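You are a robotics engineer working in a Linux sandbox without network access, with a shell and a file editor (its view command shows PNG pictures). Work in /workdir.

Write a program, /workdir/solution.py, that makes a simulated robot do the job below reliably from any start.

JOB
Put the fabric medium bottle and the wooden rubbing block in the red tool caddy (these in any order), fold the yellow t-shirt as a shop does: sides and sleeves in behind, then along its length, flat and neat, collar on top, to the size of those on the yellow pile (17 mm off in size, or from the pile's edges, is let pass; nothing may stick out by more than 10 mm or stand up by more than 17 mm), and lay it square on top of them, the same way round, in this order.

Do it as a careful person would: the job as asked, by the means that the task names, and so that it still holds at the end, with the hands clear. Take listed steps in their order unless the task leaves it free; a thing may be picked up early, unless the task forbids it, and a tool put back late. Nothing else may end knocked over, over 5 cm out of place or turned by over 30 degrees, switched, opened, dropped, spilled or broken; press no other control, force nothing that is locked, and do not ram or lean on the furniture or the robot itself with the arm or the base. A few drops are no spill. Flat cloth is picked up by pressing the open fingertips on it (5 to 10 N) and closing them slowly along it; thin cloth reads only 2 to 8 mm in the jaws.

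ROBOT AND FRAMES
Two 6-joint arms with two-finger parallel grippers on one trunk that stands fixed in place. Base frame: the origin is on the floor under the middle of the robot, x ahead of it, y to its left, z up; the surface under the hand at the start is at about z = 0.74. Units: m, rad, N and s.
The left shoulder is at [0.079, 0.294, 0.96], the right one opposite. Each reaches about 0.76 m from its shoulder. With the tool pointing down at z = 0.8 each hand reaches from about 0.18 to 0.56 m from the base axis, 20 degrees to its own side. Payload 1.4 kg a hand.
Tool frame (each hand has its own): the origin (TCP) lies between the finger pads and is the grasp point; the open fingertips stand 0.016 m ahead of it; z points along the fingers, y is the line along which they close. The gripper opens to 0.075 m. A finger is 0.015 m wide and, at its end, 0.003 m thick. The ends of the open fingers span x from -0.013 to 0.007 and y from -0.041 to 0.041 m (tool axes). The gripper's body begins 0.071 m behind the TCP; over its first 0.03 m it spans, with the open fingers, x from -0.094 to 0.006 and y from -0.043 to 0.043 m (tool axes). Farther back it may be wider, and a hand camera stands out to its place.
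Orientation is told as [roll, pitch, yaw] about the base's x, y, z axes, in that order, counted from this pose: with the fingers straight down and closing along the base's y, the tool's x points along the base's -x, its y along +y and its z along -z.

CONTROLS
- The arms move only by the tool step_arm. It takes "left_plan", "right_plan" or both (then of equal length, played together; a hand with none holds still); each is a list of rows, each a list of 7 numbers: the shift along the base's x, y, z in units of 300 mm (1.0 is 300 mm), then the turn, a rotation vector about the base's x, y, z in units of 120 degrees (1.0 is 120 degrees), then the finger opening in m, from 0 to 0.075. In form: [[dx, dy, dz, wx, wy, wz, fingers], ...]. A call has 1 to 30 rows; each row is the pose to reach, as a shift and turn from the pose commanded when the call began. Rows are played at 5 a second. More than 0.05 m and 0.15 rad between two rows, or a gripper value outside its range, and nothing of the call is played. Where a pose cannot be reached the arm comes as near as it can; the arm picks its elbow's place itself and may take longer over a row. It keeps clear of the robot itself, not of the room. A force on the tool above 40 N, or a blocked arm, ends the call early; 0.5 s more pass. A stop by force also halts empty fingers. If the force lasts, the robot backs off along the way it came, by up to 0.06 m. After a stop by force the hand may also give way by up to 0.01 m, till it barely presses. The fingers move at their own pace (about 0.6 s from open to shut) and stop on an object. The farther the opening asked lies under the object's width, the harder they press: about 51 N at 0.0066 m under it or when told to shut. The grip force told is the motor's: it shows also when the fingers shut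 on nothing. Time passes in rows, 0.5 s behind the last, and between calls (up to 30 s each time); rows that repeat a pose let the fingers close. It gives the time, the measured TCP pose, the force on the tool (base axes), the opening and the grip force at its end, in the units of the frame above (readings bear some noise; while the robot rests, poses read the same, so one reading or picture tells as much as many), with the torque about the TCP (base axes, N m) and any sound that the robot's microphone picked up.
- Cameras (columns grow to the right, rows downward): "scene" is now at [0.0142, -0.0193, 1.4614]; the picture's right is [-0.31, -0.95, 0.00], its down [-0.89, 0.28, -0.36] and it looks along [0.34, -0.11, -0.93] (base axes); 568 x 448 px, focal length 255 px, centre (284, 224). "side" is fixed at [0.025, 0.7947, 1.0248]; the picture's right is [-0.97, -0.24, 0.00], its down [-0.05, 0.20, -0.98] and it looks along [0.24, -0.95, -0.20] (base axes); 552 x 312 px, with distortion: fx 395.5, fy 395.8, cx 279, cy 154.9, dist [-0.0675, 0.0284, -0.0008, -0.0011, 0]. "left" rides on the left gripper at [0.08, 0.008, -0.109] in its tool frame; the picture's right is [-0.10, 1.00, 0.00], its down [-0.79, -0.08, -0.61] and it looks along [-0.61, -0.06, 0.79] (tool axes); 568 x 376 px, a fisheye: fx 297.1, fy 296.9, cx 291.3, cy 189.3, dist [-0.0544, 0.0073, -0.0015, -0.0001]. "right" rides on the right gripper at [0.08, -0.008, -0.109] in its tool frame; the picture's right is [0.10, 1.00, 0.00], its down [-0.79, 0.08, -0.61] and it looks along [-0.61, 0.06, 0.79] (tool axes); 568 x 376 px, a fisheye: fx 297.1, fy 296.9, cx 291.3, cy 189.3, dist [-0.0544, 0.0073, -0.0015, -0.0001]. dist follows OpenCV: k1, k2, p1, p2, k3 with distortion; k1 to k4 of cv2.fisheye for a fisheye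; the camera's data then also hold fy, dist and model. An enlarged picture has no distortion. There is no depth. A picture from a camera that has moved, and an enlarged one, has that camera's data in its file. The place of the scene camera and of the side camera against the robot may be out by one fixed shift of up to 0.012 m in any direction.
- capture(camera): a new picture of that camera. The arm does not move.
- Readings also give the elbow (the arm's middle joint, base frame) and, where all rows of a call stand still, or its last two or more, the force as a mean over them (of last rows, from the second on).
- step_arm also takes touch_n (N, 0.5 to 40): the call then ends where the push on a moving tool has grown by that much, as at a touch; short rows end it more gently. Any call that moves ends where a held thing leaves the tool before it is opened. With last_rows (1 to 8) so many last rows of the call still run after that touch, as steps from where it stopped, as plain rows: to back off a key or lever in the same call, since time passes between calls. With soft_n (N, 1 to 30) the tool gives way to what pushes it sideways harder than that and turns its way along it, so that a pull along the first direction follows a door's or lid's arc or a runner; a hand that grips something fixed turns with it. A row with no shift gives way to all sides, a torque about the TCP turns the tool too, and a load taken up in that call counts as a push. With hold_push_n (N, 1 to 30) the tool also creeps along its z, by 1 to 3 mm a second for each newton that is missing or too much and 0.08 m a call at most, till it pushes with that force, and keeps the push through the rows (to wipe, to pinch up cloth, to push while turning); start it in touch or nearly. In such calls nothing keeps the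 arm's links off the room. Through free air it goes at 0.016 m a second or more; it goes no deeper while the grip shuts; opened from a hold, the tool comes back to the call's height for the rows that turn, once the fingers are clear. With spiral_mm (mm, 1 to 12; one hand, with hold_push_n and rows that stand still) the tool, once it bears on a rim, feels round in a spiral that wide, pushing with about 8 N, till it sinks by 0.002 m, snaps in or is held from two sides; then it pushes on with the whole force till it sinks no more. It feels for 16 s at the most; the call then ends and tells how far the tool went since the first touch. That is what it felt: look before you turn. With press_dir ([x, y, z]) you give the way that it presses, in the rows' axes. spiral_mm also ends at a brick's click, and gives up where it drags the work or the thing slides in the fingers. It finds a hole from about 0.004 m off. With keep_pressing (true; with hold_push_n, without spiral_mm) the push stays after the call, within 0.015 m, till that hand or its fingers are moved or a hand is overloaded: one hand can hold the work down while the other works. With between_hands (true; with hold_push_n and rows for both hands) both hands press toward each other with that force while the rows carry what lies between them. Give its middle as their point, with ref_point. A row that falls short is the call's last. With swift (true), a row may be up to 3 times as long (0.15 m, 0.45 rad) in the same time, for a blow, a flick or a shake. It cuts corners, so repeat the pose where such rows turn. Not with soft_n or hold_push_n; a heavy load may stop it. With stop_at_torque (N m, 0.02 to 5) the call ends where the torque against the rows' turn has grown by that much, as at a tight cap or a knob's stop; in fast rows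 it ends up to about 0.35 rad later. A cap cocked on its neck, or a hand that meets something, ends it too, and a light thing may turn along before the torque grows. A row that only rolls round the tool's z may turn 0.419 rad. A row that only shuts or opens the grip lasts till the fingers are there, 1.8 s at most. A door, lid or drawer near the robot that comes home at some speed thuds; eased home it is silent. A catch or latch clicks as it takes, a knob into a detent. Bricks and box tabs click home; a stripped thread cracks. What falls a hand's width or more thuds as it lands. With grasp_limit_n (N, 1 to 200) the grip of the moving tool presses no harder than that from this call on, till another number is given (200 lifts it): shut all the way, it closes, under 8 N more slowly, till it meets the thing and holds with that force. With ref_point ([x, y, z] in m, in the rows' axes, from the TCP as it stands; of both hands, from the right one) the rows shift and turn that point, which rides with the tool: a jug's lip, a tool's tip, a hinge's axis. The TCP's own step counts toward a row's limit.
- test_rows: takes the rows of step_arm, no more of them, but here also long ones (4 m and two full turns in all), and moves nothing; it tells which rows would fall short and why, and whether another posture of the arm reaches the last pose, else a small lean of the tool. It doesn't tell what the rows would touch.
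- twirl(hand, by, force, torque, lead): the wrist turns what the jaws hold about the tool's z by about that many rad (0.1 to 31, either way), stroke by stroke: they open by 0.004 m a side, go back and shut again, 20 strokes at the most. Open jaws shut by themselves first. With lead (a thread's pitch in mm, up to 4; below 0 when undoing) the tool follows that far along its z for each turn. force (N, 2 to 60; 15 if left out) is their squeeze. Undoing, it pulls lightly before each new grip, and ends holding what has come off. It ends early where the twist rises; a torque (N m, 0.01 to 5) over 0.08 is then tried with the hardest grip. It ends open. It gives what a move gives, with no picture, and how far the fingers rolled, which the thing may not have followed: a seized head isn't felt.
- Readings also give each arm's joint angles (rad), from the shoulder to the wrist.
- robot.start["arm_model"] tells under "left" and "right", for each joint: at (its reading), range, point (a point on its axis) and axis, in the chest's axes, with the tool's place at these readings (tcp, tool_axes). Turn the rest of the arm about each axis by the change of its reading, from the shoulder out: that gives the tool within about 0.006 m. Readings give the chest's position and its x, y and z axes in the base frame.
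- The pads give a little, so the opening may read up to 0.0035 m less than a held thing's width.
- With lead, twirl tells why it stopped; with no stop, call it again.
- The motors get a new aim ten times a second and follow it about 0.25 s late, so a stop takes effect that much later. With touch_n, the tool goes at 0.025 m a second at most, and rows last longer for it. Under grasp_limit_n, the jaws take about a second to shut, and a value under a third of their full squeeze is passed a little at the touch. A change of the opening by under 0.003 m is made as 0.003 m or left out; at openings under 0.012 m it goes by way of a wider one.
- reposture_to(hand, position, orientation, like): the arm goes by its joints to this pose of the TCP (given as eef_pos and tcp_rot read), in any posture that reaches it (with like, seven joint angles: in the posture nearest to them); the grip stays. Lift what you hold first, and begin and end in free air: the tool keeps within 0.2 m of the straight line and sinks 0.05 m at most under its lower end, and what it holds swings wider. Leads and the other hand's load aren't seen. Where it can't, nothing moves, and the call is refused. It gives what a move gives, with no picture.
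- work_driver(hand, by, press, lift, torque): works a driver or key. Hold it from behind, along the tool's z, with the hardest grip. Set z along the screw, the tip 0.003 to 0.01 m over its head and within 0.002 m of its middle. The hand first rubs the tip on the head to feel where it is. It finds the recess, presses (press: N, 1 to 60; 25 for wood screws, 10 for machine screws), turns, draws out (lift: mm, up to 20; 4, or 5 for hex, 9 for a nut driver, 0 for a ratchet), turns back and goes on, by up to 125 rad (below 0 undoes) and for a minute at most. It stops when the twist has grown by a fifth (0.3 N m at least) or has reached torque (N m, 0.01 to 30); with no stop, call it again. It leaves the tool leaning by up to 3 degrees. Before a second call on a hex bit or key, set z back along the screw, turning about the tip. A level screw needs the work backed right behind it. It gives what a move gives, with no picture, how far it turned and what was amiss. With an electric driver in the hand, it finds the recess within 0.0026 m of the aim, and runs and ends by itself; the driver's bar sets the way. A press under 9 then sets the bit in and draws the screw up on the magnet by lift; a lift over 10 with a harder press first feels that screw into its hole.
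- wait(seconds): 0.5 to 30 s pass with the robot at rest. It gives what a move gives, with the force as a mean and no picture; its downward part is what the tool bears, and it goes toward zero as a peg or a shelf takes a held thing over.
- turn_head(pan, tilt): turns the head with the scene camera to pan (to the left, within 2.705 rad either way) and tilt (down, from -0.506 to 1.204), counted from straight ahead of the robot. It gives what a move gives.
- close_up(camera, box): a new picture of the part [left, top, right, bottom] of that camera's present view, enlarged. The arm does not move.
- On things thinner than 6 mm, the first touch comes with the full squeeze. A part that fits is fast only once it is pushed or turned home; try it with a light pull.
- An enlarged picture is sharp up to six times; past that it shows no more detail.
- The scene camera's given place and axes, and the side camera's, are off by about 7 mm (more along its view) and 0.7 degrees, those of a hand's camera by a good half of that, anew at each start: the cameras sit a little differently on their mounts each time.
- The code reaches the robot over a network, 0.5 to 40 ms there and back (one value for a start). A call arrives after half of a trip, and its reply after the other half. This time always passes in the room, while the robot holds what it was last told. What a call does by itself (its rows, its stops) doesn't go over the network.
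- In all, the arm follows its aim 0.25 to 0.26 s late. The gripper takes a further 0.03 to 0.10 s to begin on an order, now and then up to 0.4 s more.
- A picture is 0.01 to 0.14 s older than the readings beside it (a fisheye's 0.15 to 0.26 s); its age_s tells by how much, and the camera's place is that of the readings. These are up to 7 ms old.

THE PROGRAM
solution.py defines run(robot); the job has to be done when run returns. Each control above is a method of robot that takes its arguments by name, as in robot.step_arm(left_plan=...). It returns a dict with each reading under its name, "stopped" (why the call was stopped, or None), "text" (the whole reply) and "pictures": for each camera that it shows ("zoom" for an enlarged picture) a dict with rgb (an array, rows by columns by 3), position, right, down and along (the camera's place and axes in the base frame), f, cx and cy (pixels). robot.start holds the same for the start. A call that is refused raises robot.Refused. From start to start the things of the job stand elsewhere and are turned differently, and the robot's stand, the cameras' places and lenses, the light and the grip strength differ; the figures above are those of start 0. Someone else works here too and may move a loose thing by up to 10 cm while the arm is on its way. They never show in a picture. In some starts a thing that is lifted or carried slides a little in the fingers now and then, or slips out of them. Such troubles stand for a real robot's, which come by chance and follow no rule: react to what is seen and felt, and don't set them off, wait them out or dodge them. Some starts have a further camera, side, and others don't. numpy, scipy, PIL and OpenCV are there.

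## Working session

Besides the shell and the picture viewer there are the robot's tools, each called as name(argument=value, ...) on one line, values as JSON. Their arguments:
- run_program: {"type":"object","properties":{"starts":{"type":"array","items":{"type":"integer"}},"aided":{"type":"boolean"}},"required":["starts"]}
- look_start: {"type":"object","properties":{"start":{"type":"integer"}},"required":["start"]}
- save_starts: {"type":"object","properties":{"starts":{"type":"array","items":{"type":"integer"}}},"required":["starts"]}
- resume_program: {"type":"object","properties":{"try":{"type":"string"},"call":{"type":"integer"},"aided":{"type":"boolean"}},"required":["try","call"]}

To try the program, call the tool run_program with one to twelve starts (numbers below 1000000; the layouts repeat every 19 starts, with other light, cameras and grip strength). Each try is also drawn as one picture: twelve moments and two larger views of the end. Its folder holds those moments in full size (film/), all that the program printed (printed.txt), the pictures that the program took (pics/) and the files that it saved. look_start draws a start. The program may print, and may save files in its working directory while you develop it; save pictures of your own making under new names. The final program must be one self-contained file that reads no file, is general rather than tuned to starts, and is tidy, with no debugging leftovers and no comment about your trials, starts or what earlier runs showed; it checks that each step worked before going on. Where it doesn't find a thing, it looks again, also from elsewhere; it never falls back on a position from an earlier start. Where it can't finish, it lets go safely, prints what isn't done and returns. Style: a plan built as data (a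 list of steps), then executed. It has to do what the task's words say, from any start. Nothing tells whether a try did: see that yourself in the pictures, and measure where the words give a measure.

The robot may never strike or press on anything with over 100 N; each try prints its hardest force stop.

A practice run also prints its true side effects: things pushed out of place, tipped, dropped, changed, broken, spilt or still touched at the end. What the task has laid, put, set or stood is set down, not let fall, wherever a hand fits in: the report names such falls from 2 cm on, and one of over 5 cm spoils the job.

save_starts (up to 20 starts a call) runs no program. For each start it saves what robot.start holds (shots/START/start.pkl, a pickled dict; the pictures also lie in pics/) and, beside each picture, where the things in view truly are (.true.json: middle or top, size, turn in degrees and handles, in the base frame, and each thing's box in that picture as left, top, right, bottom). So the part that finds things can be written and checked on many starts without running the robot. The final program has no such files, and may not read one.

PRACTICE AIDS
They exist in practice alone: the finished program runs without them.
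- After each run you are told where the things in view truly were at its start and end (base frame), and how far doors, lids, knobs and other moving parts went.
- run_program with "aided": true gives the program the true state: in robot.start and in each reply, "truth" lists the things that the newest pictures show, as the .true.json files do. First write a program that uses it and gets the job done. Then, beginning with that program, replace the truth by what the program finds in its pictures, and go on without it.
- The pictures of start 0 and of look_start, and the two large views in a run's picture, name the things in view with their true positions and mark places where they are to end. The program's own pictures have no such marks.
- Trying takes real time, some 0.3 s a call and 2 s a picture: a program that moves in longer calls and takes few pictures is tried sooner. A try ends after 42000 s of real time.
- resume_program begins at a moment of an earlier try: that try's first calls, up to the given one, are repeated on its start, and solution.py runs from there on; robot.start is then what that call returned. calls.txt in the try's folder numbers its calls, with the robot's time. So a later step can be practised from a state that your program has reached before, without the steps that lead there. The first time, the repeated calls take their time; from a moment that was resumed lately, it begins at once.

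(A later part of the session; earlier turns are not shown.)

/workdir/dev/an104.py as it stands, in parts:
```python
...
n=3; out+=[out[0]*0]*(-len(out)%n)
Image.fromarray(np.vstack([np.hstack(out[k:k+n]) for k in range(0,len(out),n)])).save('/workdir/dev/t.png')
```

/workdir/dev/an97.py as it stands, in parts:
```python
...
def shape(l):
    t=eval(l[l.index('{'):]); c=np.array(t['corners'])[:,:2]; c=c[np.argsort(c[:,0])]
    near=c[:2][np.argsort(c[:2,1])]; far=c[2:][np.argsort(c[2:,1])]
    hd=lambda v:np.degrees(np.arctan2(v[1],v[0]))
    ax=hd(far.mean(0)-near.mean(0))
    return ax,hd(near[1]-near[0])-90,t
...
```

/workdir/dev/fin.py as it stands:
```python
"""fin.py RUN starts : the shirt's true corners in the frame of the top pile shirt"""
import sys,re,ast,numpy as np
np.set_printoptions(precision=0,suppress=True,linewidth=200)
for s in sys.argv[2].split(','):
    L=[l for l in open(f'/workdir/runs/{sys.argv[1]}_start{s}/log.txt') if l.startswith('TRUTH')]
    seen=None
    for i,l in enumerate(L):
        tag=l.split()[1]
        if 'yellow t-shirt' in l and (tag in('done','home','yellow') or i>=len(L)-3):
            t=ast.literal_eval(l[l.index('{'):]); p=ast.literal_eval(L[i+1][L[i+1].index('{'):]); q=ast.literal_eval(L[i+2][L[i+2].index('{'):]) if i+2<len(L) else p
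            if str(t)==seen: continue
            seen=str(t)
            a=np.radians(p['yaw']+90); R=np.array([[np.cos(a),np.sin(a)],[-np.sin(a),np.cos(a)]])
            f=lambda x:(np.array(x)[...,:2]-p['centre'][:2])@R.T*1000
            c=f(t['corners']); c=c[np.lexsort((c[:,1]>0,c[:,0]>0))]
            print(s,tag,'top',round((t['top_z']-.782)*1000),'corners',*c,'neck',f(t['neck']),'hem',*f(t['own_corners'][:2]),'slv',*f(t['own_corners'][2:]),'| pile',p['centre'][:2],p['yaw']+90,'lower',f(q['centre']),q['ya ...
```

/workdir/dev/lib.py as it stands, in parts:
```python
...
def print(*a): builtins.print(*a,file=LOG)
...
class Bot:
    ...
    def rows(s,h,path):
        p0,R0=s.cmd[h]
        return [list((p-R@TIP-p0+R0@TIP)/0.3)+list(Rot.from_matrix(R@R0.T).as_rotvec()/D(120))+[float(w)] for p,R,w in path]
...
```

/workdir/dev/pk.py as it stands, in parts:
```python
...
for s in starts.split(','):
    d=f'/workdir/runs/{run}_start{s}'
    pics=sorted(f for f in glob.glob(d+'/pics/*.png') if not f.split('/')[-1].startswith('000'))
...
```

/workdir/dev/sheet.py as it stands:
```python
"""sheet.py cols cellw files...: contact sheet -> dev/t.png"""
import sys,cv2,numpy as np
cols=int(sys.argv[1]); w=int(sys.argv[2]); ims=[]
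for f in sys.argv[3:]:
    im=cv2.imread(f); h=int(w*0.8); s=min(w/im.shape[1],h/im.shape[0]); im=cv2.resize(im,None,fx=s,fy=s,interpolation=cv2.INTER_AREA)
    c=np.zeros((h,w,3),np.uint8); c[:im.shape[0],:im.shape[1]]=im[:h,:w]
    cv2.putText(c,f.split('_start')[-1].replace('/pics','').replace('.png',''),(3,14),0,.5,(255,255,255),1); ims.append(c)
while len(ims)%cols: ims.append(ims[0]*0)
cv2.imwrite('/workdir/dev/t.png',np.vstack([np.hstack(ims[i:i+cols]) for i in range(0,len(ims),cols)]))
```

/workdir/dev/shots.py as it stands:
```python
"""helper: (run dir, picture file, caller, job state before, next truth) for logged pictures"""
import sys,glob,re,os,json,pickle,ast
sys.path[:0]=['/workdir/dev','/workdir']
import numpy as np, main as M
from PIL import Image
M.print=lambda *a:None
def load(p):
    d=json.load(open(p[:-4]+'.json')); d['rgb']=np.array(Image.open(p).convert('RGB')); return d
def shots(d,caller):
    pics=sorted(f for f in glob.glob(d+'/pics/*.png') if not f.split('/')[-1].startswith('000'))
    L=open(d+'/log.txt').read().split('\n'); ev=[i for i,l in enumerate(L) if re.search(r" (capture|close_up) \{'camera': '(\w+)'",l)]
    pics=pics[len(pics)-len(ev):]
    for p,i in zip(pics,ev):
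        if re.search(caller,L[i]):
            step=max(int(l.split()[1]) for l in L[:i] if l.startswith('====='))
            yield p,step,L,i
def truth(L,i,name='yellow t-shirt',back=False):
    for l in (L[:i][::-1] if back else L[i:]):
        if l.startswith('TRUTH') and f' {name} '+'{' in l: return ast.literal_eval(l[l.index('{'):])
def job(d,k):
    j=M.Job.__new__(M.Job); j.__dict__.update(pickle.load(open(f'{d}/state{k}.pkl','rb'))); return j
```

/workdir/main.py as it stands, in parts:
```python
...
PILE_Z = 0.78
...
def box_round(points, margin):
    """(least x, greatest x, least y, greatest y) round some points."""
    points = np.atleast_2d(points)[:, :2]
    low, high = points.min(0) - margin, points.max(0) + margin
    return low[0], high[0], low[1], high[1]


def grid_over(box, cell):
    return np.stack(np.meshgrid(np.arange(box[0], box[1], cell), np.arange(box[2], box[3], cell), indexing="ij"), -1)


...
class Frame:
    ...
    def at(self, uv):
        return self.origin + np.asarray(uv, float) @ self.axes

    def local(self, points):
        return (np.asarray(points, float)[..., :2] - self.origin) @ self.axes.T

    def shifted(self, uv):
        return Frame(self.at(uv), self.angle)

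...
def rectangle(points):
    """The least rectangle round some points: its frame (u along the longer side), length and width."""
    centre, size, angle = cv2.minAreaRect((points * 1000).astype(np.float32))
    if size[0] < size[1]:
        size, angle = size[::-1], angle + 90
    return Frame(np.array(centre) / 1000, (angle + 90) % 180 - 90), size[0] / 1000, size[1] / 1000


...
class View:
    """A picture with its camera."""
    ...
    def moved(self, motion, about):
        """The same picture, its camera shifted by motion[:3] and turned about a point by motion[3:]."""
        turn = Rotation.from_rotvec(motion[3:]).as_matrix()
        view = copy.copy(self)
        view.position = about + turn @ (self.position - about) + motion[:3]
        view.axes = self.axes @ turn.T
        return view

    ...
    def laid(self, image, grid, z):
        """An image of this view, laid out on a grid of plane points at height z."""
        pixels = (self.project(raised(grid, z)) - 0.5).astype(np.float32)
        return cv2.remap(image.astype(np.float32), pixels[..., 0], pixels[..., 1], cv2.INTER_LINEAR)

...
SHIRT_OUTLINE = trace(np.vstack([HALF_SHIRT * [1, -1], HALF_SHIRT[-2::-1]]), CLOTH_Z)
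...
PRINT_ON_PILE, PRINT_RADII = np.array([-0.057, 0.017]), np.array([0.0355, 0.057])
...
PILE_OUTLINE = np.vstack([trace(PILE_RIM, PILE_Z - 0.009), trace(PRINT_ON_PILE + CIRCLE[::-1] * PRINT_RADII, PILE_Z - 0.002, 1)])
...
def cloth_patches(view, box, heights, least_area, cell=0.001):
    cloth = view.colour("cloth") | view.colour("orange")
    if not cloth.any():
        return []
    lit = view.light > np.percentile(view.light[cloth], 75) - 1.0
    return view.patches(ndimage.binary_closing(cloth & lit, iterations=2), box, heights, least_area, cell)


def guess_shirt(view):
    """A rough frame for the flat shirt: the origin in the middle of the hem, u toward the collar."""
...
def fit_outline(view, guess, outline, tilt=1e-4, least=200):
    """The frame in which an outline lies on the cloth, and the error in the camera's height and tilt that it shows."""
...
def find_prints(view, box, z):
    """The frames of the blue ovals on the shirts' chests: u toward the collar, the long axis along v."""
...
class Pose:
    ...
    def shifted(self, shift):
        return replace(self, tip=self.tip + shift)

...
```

```bash
cd /workdir; cat src/b_view.py
```

```text
# ---------------------------------------------------------------- pictures

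# Each colour is a test on log(red / green) and log(green / blue), balanced on the green table top.
TABLE_COLOUR = (-0.28, 0.28)
COLOURS = {
    "table": lambda red, yellow: (red < -0.11) & (yellow > 0.08) & (yellow < 0.55),
    "cool": lambda red, yellow: (red < -0.08) & (yellow < 0.55),
    "cloth": lambda red, yellow: (red > -0.1) & (yellow > 0.54) & (yellow - red > 0.42),
    "orange": lambda red, yellow: (red > 0.3) & (yellow > 0.45),
    "print": lambda red, yellow: (red < 0.12) & (yellow < 0.28),
    "blue": lambda red, yellow: (red < 0) & (yellow < -0.05),
    "caddy": lambda red, yellow: (red > 0.55) & (yellow > -0.05) & (yellow < 0.55),
    "cap": lambda red, yellow: (red > 0.22) & (yellow < -0.04),
    "wood": lambda red, yellow: (red > 0.04) & (red < 0.55) & (yellow > 0.24) & (yellow < 0.66) & (abs(yellow - red - 0.26) < 0.26),
}


def down_to(rise, rays):
    """How far some rays have gone in the plane when they have risen by so much."""
    return rays[..., :2] * rise / np.minimum(rays[..., 2:], -1e-3)


class View:
    """A picture with its camera."""

    def __init__(self, picture):
        self.position = np.array(picture["position"], float)
        self.axes = np.array([picture[name] for name in ("right", "down", "along")], float)
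        self.focal = np.array([picture["f"], picture.get("fy", picture["f"])], float)
        self.centre = np.array([picture["cx"], picture["cy"]], float)
        self.fisheye = picture["dist"] if picture.get("model") == "fisheye" else None
        logs = np.log(cv2.GaussianBlur(np.asarray(picture["rgb"], np.float32), (0, 0), 0.9) + 4)
        self.light = logs.mean(2)
        self.redness = logs[..., 0] - logs[..., 1]
        self.yellowness = logs[..., 1] - logs[..., 2]
        table = self.colour("table")
        if table.mean() > 0.02:
            self.redness += TABLE_COLOUR[0] - np.median(self.redness[table])
            self.yellowness += TABLE_COLOUR[1] - np.median(self.yellowness[table])
        overexposed = logs[..., 0] > np.log(252)
        self.redness[overexposed] = np.maximum(self.redness[overexposed], 0.1)

    def moved(self, motion, about):
        """The same picture, its camera shifted by motion[:3] and turned about a point by motion[3:]."""
        turn = Rotation.from_rotvec(motion[3:]).as_matrix()
        view = copy.copy(self)
        view.position = about + turn @ (self.position - about) + motion[:3]
        view.axes = self.axes @ turn.T
        return view

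    def _lens(self, angle):
        return angle * (1 + sum(k * angle ** (2 * i + 2) for i, k in enumerate(self.fisheye)))

    def project(self, points):
        seen = (np.asarray(points, float) - self.position) @ self.axes.T
        if self.fisheye is None:
            return self.centre + self.focal * seen[..., :2] / np.maximum(seen[..., 2:], 1e-4)
        radius = np.linalg.norm(seen[..., :2], axis=-1, keepdims=True) + 1e-12
        angle = np.minimum(np.arctan2(radius, seen[..., 2:]), 1.6)
        return self.centre + self.focal * seen[..., :2] / radius * self._lens(angle)

    def rays(self, pixels):
        """The directions in which some pixels look."""
        rays = (pixels - self.centre) / self.focal
        if self.fisheye is None:
            return raised(rays, 1.0) @ self.axes
        radius = np.linalg.norm(rays, axis=-1, keepdims=True) + 1e-12
        angles = np.linspace(0, 1.6, 400)
        angle = np.interp(radius, self._lens(angles), angles)
        return np.concatenate([rays / radius * np.sin(angle), np.cos(angle)], -1) @ self.axes

    def ground(self, pixels, z):
        """Where the rays of some pixels meet the level z."""
        return self.position[:2] + down_to(z - self.position[2], self.rays(pixels))

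    def sample(self, image, points):
        """What an image of this view holds at some points in space."""
        columns, rows = self.project(points).astype(int).T
        return image.take(np.ravel_multi_index((rows, columns), image.shape, mode="clip"))

    def colour(self, name):
        """The pixels of one of the COLOURS."""
        return COLOURS[name](self.redness, self.yellowness) & (self.light > np.log(24))

    def laid(self, image, grid, z):
        """An image of this view, laid out on a grid of plane points at height z."""
        pixels = (self.project(raised(grid, z)) - 0.5).astype(np.float32)
        return cv2.remap(image.astype(np.float32), pixels[..., 0], pixels[..., 1], cv2.INTER_LINEAR)

    def patches(self, mask, box, heights, least_area, cell=0.001):
        """Connected sets of plane points that show on the mask at all the heights, the largest first."""
        grid = grid_over(box, cell)
        hit = np.all([self.laid(mask, grid, z) > 0.5 for z in heights], 0)
        hit = ndimage.binary_opening(ndimage.binary_fill_holes(hit), iterations=2)
        labels, _ = ndimage.label(hit)
        areas = np.bincount(labels.ravel())[1:] * cell ** 2
        return [grid[labels == k + 1] for k in np.argsort(-areas) if areas[k] >= least_area]

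    def cloth_edges(self):
        """Where the yellow cloth meets the green table or the blue print: rows of a pixel and the way into the cloth."""
        yellow = ndimage.binary_erosion(self.colour("cloth") & (self.light > np.log(45)), iterations=2)
        if not yellow.any():
            return np.zeros((0, 4))
        warmth = self.redness + self.yellowness
        level = warmth - np.median(warmth[yellow]) + 0.5
        cool = ndimage.binary_erosion(self.colour("cool"))
        near = ndimage.maximum_filter(yellow, 13) & ndimage.maximum_filter(cool, 33)
        inward = normed(np.stack(np.gradient(cv2.GaussianBlur(level, (0, 0), 1.5))[::-1], -1))
        here, found = level[:-1, :-1], []
        for step, there in (((1, 0), level[:-1, 1:]), ((0, 1), level[1:, :-1])):
            rows, columns = np.nonzero((here * there < 0) & near[:-1, :-1])
            part = here[rows, columns] / (here[rows, columns] - there[rows, columns])
            found.append(np.hstack([np.stack([columns, rows], -1) + 0.5 + np.outer(part, step), inward[rows, columns]]))
        return np.concatenate(found)

    def outline(self, edges, z):
        """Edges of the picture as an outline at height z."""
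        points = self.ground(edges[:, :2], z)
        along = self.ground(edges[:, :2] + edges[:, :1:-1] * [-1, 1], z) - points
        return np.hstack([raised(points, z), normed(along)[:, ::-1] * [-1, 1]])

    def fingertip(self, guess, reach=36):
        """The pixel at the top of the dark finger that stands up near a guess."""
        left, top = (guess - reach).astype(int)
        light = np.exp(self.light[top:top + 3 * reach, left:left + 2 * reach])
        dark = np.percentile(light, 6)
        labels, _ = ndimage.label(light < dark + 0.45 * (np.percentile(light[:reach // 2], 25) - dark))
        rows, columns = np.nonzero(labels == np.bincount(labels[-1], minlength=2)[1:].argmax() + 1)
        return np.array([left + columns[rows < rows.min() + 3].mean(), top + rows.min()]) + 0.5 if len(rows) else guess


def camera_shift(view, fingertips):
    """How far a hand's camera sits from its given place, to judge by its two fingertips; None if they are unclear."""
    expected = view.project(fingertips)
    misses = (np.array([view.fingertip(pixel) for pixel in expected]) - expected).ravel()
    slopes = np.stack([(view.project(fingertips - nudge) - expected).ravel() / 0.001 for nudge in np.eye(3) * 0.001], 1)
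    shift = np.linalg.solve(slopes.T @ slopes + np.eye(3) / 0.005 ** 2, slopes.T @ misses)
    return shift if np.abs(misses - slopes @ shift).max() < 2 and np.linalg.norm(shift) < 0.025 else None


@dataclass(frozen=True)
class Fit:
    """A motion of a camera that lays an outline on the edges that it shows; `knowledge` is the inverse of its covariance."""
    motion: np.ndarray
    knowledge: np.ndarray
    matched: int
    cost: float


def rough_motions(view, edges, outline, about, doubt):
    """Of many likely motions of a camera, the few that bring most edge pixels near an outline."""
    spread = np.sqrt(np.diag(doubt))
    if spread.max() < 0.019:
        return []
    motions = np.random.default_rng(0).uniform(-3, 3, (1500, 6)) * np.where(spread > 0.019, spread, 0)
    turns = Rotation.from_rotvec(motions[:, 3:]).as_matrix()
    places = (about + turns @ (view.position - about) + motions[:, :3])[:, None]
    rises, edges = outline[:, 2].mean() - places[..., 2:], edges[::1 + len(edges) // 150]
    runs = down_to(rises, view.rays(edges[:, :2]) @ turns.transpose(0, 2, 1))
    inward = np.broadcast_to(view.outline(edges, CLOTH_Z)[:, 3:], runs.shape)
    gaps, _ = cKDTree(outline[:, [0, 1, 3, 4]] * [1, 1, 0.01, 0.01]).query(
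        np.dstack([places[..., :2] + runs, 0.01 * inward]), distance_upper_bound=0.06)
    angles = gaps / np.hypot(np.linalg.norm(runs, axis=2), rises[..., 0])
    costs = np.minimum(angles / 0.05, 1).mean(1) + 0.004 * np.square(motions / spread).sum(1)
    return motions[costs.argsort()[:4]]


def refined(motion, view, edges, outline, about, doubt, noise):
    """The best fit near a given motion."""
    prior, onward = np.linalg.inv(doubt), raised(outline[:, :2:-1] * [0.001, -0.001], 0.0)
    for slack in (14, 10, 7, 7, 5, 5, 3.5, 3.5, 2.5, 2.5):
        now = view.moved(motion, about)
        pixels = now.project(outline[:, :3])
        normals = normed(now.project(outline[:, :3] + onward) - pixels)[:, ::-1] * [1, -1]
        gaps, nearest = cKDTree(np.hstack([pixels, 10 * normals])).query(edges * [1, 1, 10, 10])
        points, pixels, normals = outline[nearest, :3], pixels[nearest], normals[nearest]
        misses = ((edges[:, :2] - pixels) * normals).sum(1)
        gaps = np.maximum(abs(misses), gaps - 4)
        slopes = np.stack([((view.moved(motion + nudge, about).project(points) - pixels) * normals).sum(1) / 1e-4
                           for nudge in np.eye(6) * 1e-4], 1)
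        weights = (noise * np.hypot(1, 0.0027 * slopes[:, 2]) * (1 + (gaps / slack) ** 2)) ** -2
        knowledge = slopes.T @ (slopes * weights[:, None])
        motion = motion + np.linalg.solve(knowledge + prior, slopes.T @ (weights * misses) - prior @ motion)
    return Fit(motion, knowledge, 2 * int((gaps < 2.5).sum()), np.minimum(gaps / 5, 1).sum() + 2 * motion @ prior @ motion)


def register(view, outline, about, doubt, noise=3.0):
    """The best fit of an outline. doubt is the covariance of the camera's motion, noise that of an edge, in pixels."""
    edges = view.cloth_edges()[::2]
    if len(edges) < 20:
        return Fit(np.zeros(6), np.zeros((6, 6)), 0, np.inf)
    return min((refined(start, view, edges, outline, about, doubt, noise)
                for start in (np.zeros(6), *rough_motions(view, edges, outline, about, doubt))), key=lambda fit: fit.cost)


def chart(view, box, z):
    """The cloth edges that a view shows inside a box, as an outline at height z."""
    outline = view.outline(view.cloth_edges(), z)
    outline = outline[(outline[:, :2] > box[::2]).all(1) & (outline[:, :2] < box[1::2]).all(1)]
    return outline[np.unique(np.round(outline[:, :2] / 0.0015), axis=0, return_index=True)[1]]
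```

```bash
cd /workdir; cat > dev/un.py <<'E'
"""un.py RUN starts : measure the shirt on the pile from an unaided run's pictures"""
from shots import *
from main import *
from builtins import print
import cv2
run,starts=sys.argv[1:3]; rows=[]
def fitw(im,w=440,h=420):
    s=min(w/im.shape[1],h/im.shape[0]); im=cv2.resize(im,None,fx=s,fy=s,interpolation=cv2.INTER_AREA); o=np.zeros((h,w,3),np.uint8); o[:im.shape[0],:im.shape[1]]=im; return o
for s in starts.split(','):
    d=f'/workdir/runs/{run}_start{s}'; P=sorted(f for f in glob.glob(d+'/pics/*.png') if '/000_' not in f)
    P=[p for p in P if 'side' not in p]
    num=lambda p:int(os.path.basename(p)[:3]); kind=lambda p:os.path.basename(p)[4:-4]
    v0=View(load(P[0])); g=guess_shirt(v0); err=fit_outline(View(load(P[1])),g,SHIRT_OUTLINE,tilt=.02)[1]
    V=lambda p:(lambda v:v.moved(err,v.position))(View(load(p)))
    last=max(i for i,p in enumerate(P) if kind(p) in('left','right')); a=max(i for i in range(last) if kind(P[i])=='zoom')
    b=max(i for i in range(last+1,len(P)) if num(P[i])==num(P[i-1])+1)
    va=V(P[a]); ov=min(find_prints(va,(.2,.5,-.3,.05),PILE_Z),key=lambda o:o.origin[0]); pile=fit_outline(va,ov.shifted(-PRINT_ON_PILE),PILE_OUTLINE)[0]
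    vb=V(P[b]); rgb=load(P[b])['rgb']; c=.0007
    grid=pile.at(grid_over((-.147,.147,-.14,.14),c)); im=np.dstack([vb.laid(rgb[...,k],grid,.795) for k in range(3)]).astype(np.uint8)
    for x,y,col in((.1145,.0945,(255,255,255)),(.1315,.1115,(255,0,0)),(.0975,.0775,(0,0,255))):
        cv2.rectangle(im,(int((.14-y)/c),int((.147-x)/c)),(int((.14+y)/c),int((.147+x)/c)),col,1)
    im=np.ascontiguousarray(im[::-1,::-1]); cv2.putText(im,s,(4,16),0,.6,(255,255,255),2)
    u,v=pile.local(cloth_patches(vb,box_round(pile.origin,.19),[.79],.02)[0]).T*1000
    o=next(find_prints(vb,box_round(pile.origin,.19),.808)); 
    print(s,'pile',pile.origin.round(3),round(pile.angle),'u',round(u.min()),round(u.max()),'v',round(v.min()),round(v.max()),'print',((pile.local(o.origin)-PRINT_ON_PILE)*1000).round(),round(o.angle-pile.angle),'pats',[num(p) for p in P[last+7:b+1]])
    rows.append(np.hstack([fitw(im,400),fitw(load(P[-1])['rgb'],520)]))
rows+=[rows[0]*0]*(len(rows)%2)
Image.fromarray(np.vstack([np.hstack(rows[k:k+2]) for k in range(0,len(rows),2)])).save('/workdir/dev/t.png')
E
cd dev; python3 un.py 043 109,114,118,126,131,116
```

```text
109 pile [ 0.342 -0.142] -1 u -120 107 v -101 94 print [ -7. -24.] 8 pats [305, 333, 361, 362]
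114 pile [ 0.361 -0.108] 0 u -118 115 v -95 93 print [-8. -6.] 0 pats [251, 252]
118 pile [ 0.344 -0.093] 3 u -122 110 v -93 99 print [-5.  1.] 7 pats [241, 269, 296, 297]
126 pile [ 0.36 -0.14] 5 u -118 122 v -103 94 print [ 2. -5.] -1 pats [258, 285, 309, 310]
131 pile [ 0.35  -0.104] 0 u -116 114 v -101 93 print [ 8. -7.] 3 pats [253, 278, 279]
116 pile [ 0.339 -0.138] 0 u -117 107 v -88 99 print [ 2. -2.] 5 pats [290, 316, 317]
```

View /workdir/dev/t.png

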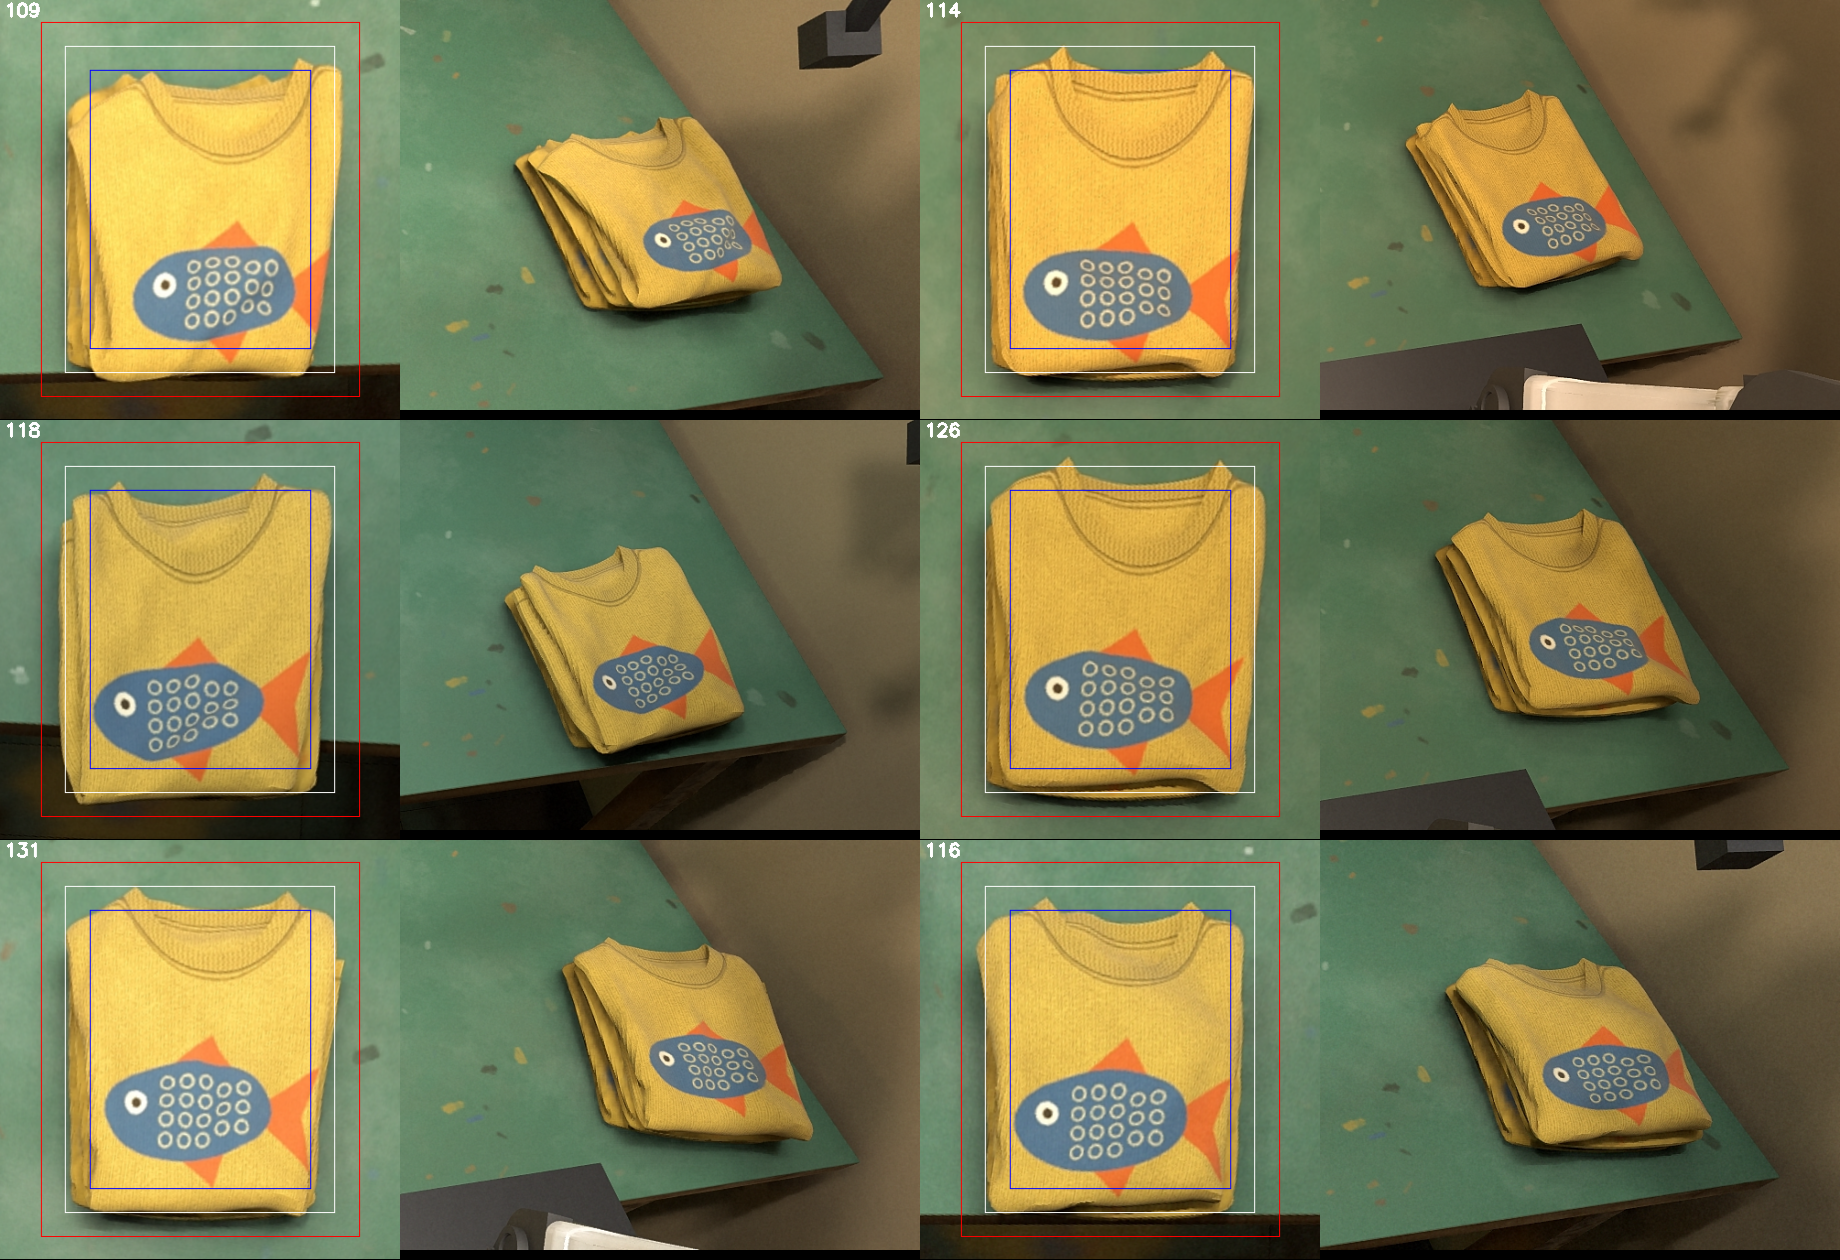

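```bash
cd /workdir; P=runs/043_start109/pics; Q=runs/043_start116/pics; python3 dev/sheet.py 4 460 $P/148_zoom.png $P/210_zoom.png $P/263_zoom.png $P/292_zoom.png $P/295_zoom.png $P/305_zoom.png $P/333_zoom.png $P/361_zoom.png $Q/148_zoom.png $Q/192_zoom.png $Q/213_zoom.png $Q/247_zoom.png $Q/251_left.png $Q/277_zoom.png $Q/290_zoom.png $Q/316_zoom.png
```

```text
(no output)
```

View /workdir/dev/t.png

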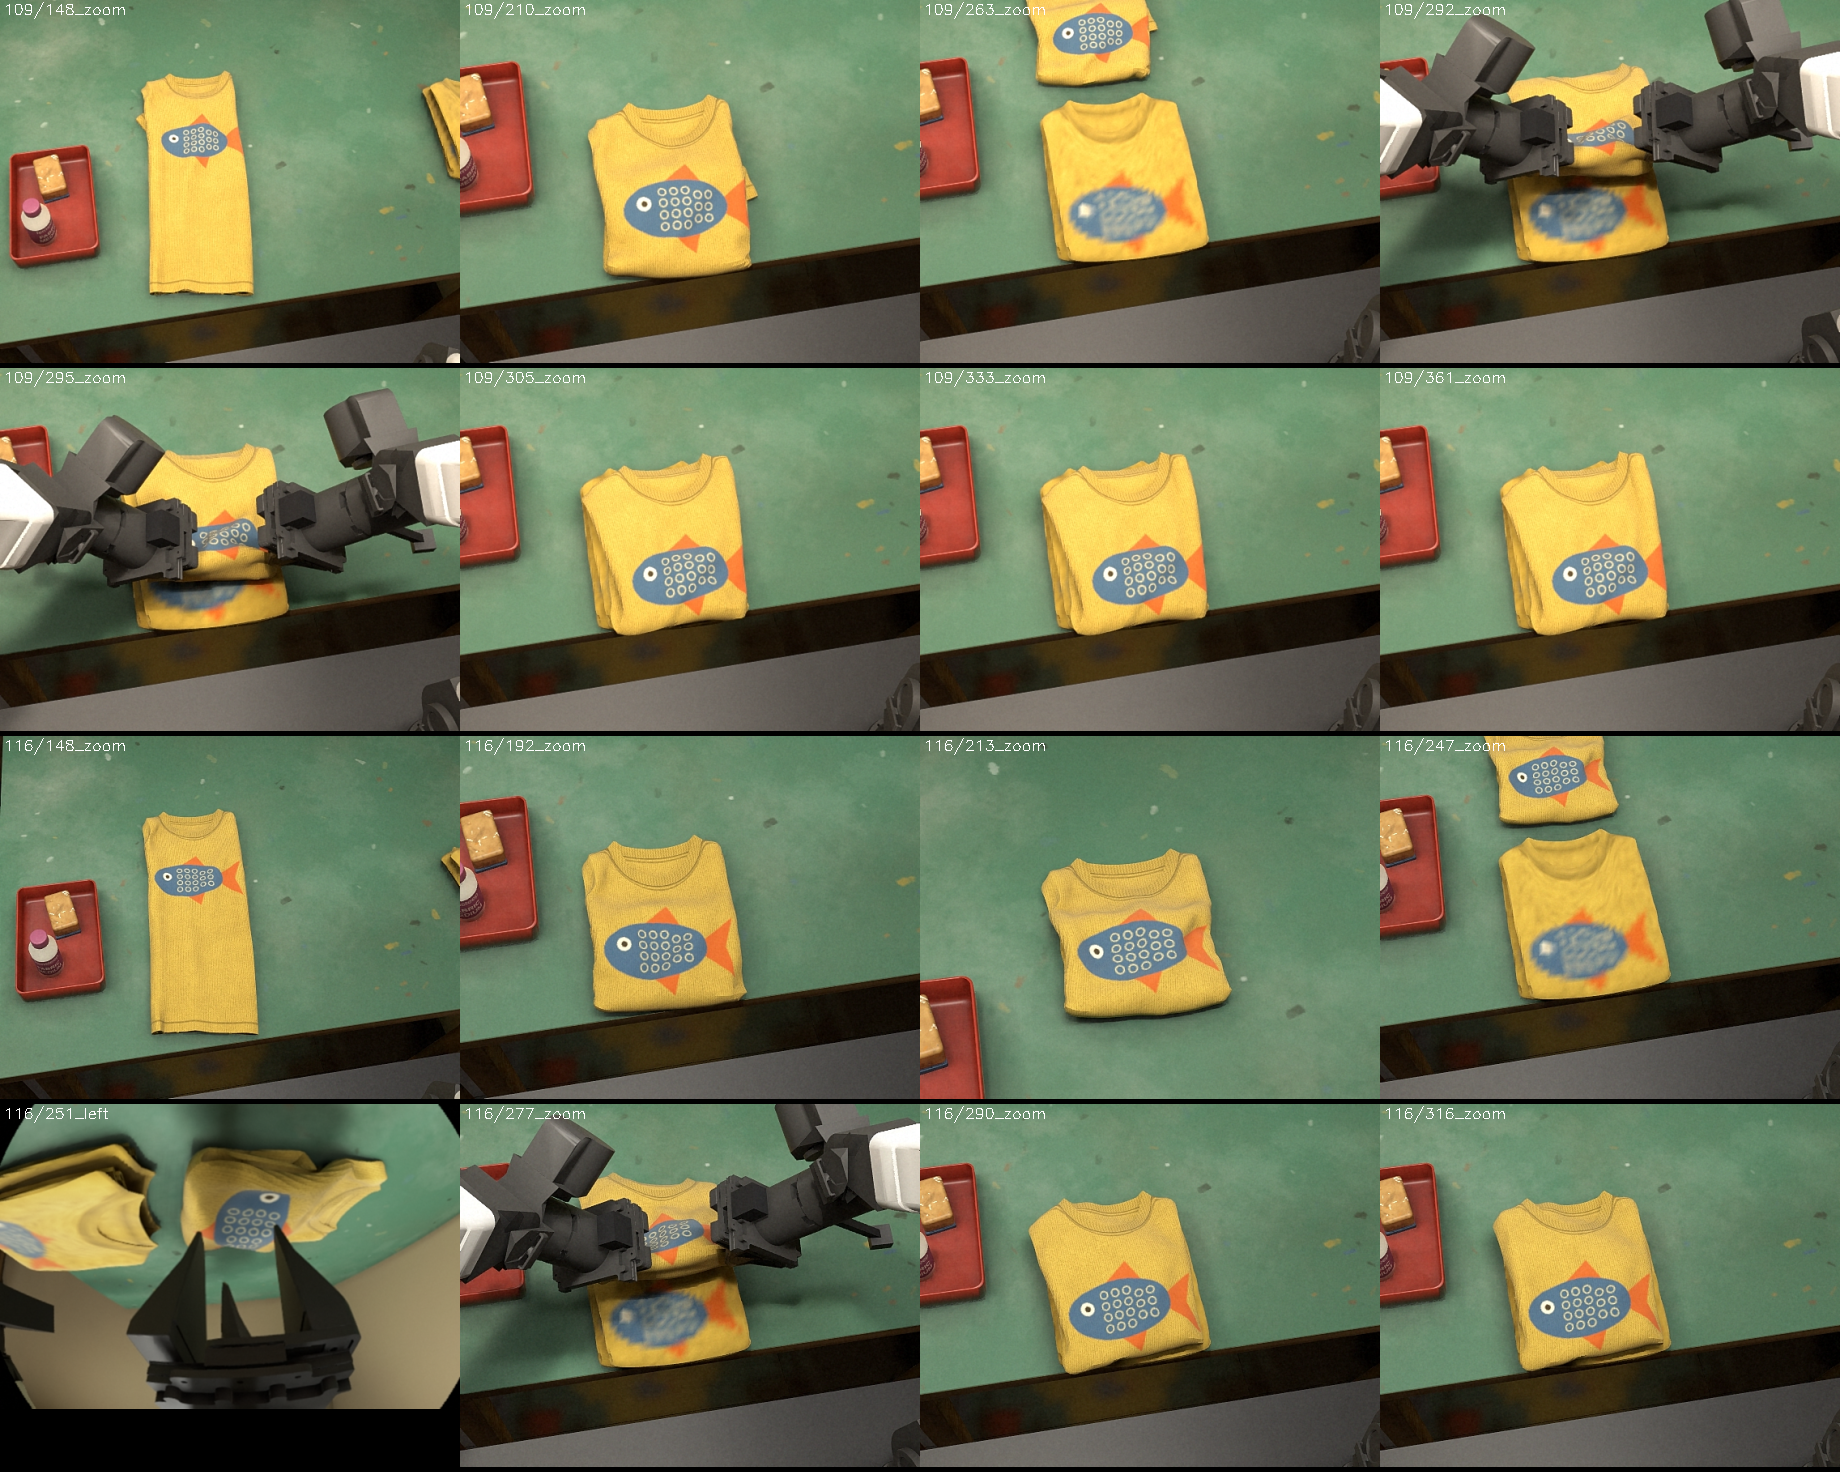

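```bash
cd /workdir; for r in 040 041 042; do for d in runs/${r}_start*; do s=${d##*start}; echo "$r $s $(grep -E '^LAY (Frame|steer)' $d/log.txt | sed -E 's/LAY Frame.*\)\) //; s/LAY steer (-?[0-9]+\.[0-9]).*/st \1/; s/LAY Frame[^)]*\), angle=[^ ]* //' | tr '\n' ' ') | $(grep '^width' $d/log.txt | sed -E 's/width (0\.[0-9]{3}).*\[\[(.*)\]/\1 marks \2/') | $(python3 dev/fin.py $r $s | grep done | sed -E 's/.*top/top/; s/slv.*//')"; done; done 2>&1 | cut -c1-290; cat dev/an102.py
```

```text
040 49 [0.008 0.003] st -0.6 [0.012 0.004] st -1.4  | 0.176 marks  0.     -0.0025 | top 28 corners [-117.  -80.] [-121.   76.] [ 94. -87.] [ 71. 107.] neck [94. 11.] hem [69. 24.] [ 77. -29.] 
040 60 [-0.005 -0.003] st 0.5 [-0.002 -0.001] st 0.7  | 0.181 marks -0.      0.0031 | top 28 corners [-105.  -76.] [-124.   94.] [ 88. -94.] [ 74. 111.] neck [94.  3.] hem [70. 81.] [79. -9.] 
040 66 [-0.003 -0.01 ] st 2.0 [ 0.004 -0.013] st 4.6  | 0.192 marks  0.0003  0.0151 | top 34 corners [-109.  -72.] [-105.   99.] [  62. -113.] [ 94. 107.] neck [95.  2.] hem [101.  85.] [ 82. -62.] 
040 74 [ 0.001 -0.019] st 3.8 [ 0.001 -0.014] st 6.0  | 0.172 marks  0.     -0.0019 | top 27 corners [-106.  -96.] [-113.   73.] [  93. -108.] [83. 97.] neck [101. -10.] hem [88. 39.] [ 92. -25.] 
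040 78  |  | 
040 80 [ 0.007 -0.015] st 2.9 [ 0.01  -0.005] st 3.8  | 0.179 marks -0.     -0.0049 | top 27 corners [-108.  -81.] [-118.   94.] [100. -97.] [97. 91.] neck [108.  -6.] hem [68. 80.] [ 83. -39.] 
041 49 [ 0.008 -0.01 ] st 2.0 [ 0.012 -0.008] st 3.7  | 0.159 marks  0.0009 -0.0155 | top 40 corners [-110.  -73.] [-116.   73.] [  86. -100.] [84. 89.] neck [ 95. -12.] hem [72. -8.] [ 79. -27.] 
041 60  | 0.161 marks -0.0006  0.0079 | 
041 66 [ 0.003 -0.011] st 2.2 [ 0.005 -0.006] st 3.4  | 0.160 marks  0.     -0.0016 | top 34 corners [-110.  -70.] [-117.   75.] [100. -83.] [ 67. 110.] neck [99. -2.] hem [77. 54.] [86.  5.] 
041 74 [ 0.005 -0.024] st 4.8 [ 0.008 -0.009] st 6.0  | 0.157 marks  0.0001 -0.0081 | top 43 corners [-114.  -75.] [-124.   60.] [ 91. -86.] [69. 93.] neck [88. -5.] hem [66.  9.] [76.  6.] 
041 78  |  | 
041 80 [ 0.003 -0.023] st 4.7 [ 0.005 -0.017] st 6.0  | 0.162 marks  0.     -0.0011 | top 38 corners [-107.  -58.] [-102.   85.] [ 88. -94.] [103.  79.] neck [102.  -5.] hem [100.   9.] [ 88. -26.] 
042 32 [ 0.005 -0.017] st 3.4 [ 0.006 -0.007] st 4.8  | 0.176 marks -0.0003  0.0079 | top 32 corners [-115.  -90.] [-109.   71.] [  68. -120.] [102.  77.] neck [97.  3.] hem [101.  23.] [ 79. -68.] 
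042 34 [ 0.008 -0.008] st 1.6 [ 0.007 -0.008] st 3.2  | 0.166 marks  0.0008 -0.0126 | top 31 corners [-118.  -77.] [-107.   87.] [  80. -105.] [83. 92.] neck [ 94. -17.] hem [77. -9.] [ 85. -37.] 
042 37 [ 0.008 -0.008] st 1.5 [ 0.009 -0.006] st 2.7  | 0.167 marks -0.     -0.0136 | top 34 corners [-120.  -73.] [-118.   87.] [  84. -103.] [92. 82.] neck [ 97. -26.] hem [67. 50.] [ 81. -21.] 
042 60 [ 0.006 -0.013] st 2.6 [ 0.007 -0.009] st 4.4  | 0.167 marks -0.0003  0.0053 | top 31 corners [-111.  -70.] [-116.   87.] [ 82. -98.] [ 84. 103.] neck [99. -1.] hem [88. 46.] [81. -2.] 
042 66 [ 0.005 -0.011] st 2.1 [ 0.008 -0.002] st 2.5  | 0.167 marks -0.0003  0.0069 | top 29 corners [-105.  -85.] [-125.   84.] [107. -78.] [94. 97.] neck [107.   9.] hem [56. 77.] [82. 12.] 
042 78 [-0.004  0.001] st -0.2 [-0.001 -0.002] st 0.2  | 0.168 marks  0.0005 -0.0106 | top 34 corners [-125.  -73.] [-111.   80.] [  74. -104.] [72. 92.] neck [ 87. -14.] hem [84.  4.] [ 75. -25.] 
from shots import *
from main import Frame,heading
from builtins import print
def parse(l):
    m=re.search(r'(L|R) p=\[(.*?)\] e=\[(.*?)\] lean=\[(.*?)\] F=\[(.*?)\] w=(\S+)',l)
    f=lambda s:np.array([float(x) for x in s.replace(',',' ').split()])
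    return dict(h=m[1],p=f(m[2]),e=f(m[3]),lean=f(m[4]),F=f(m[5]),w=float(m[6]))
def last(L,key):
    g=[parse(l) for l in L if key in l and ' p=' in l]
    return [x for x in g if x['h']=='L'][-1],[x for x in g if x['h']=='R'][-1]
print('run      hemW shW | stage: (crease-top angle, hem mean v shift, hem spread change)   | pinch1 du yawL yawR wL wR | pinch2 line-top yawL yawR wL wR | steer')
for d in sorted(sum([glob.glob('/workdir/runs/%s_*'%r) for r in sys.argv[1:]],[])):
    t=open(d+'/log.txt').read()
    g=lambda tag:(lambda m:eval(m[-1]) if m else None)(re.findall(r'TRUTH %s yellow t-shirt (.*)'%tag,t))
    S=g('strip')
    if not g('done'): continue
    def K(T):
        k=np.array(T['corners'])[:,:2]; k=k[np.argsort(k[:,0])]
        return k[:2][np.argsort(k[:2,1])],k[2:][np.argsort(k[2:,1])]
    n,f=K(S); mid=np.vstack([n,f]).mean(0); fs=Frame(mid,heading(f.mean(0)-n.mean(0)))
    v0=fs.local(np.array(S['own_corners']))[:2,1]; nk=fs.local(S['neck']); nka=heading(nk)
    line=d[14:].replace('start','').ljust(7)+' %3.0f %3.0f |'%(1e3*np.linalg.norm(n[1]-n[0]),1e3*np.linalg.norm(f[1]-f[0])); fr={}
    for tag in('folded','pushed','done'):
        T=g(tag); n,f=K(T); F=fr[tag]=Frame(n.mean(0),heading(np.array(T['neck'][:2])-n.mean(0))-nka)
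        v=F.local(np.array(T['own_corners']))[:2,1]-v0
        line+=' %s %5.1f %4.0f %4.0f'%(tag[0],heading(n[1]-n[0])-90-F.angle,1e3*v.mean(),1e3*(v[0]-v[1]))
    L6=t.split('===== 6')[1].split('===== 7')[0].split('\n'); L9=t.split('===== 9')[1].split('===== 10')[0].split('\n')
    for L,a in((L6,fs.angle),(L9,fr['pushed'].angle)):
        l,r=last(L,'grip<pinch')
        line+=' | %5.1f %3.0f %3.0f %3.1f %3.1f'%(heading(l['p']-r['p'])-90-a,l['lean'][0]+90-a,r['lean'][0]-90-a,l['w']*1e3,r['w']*1e3)
    line+=' | '+' '.join('%.1f'%float(l.split()[-1]) for l in L9 if l.startswith('LAY steer'))
    print(line)
```

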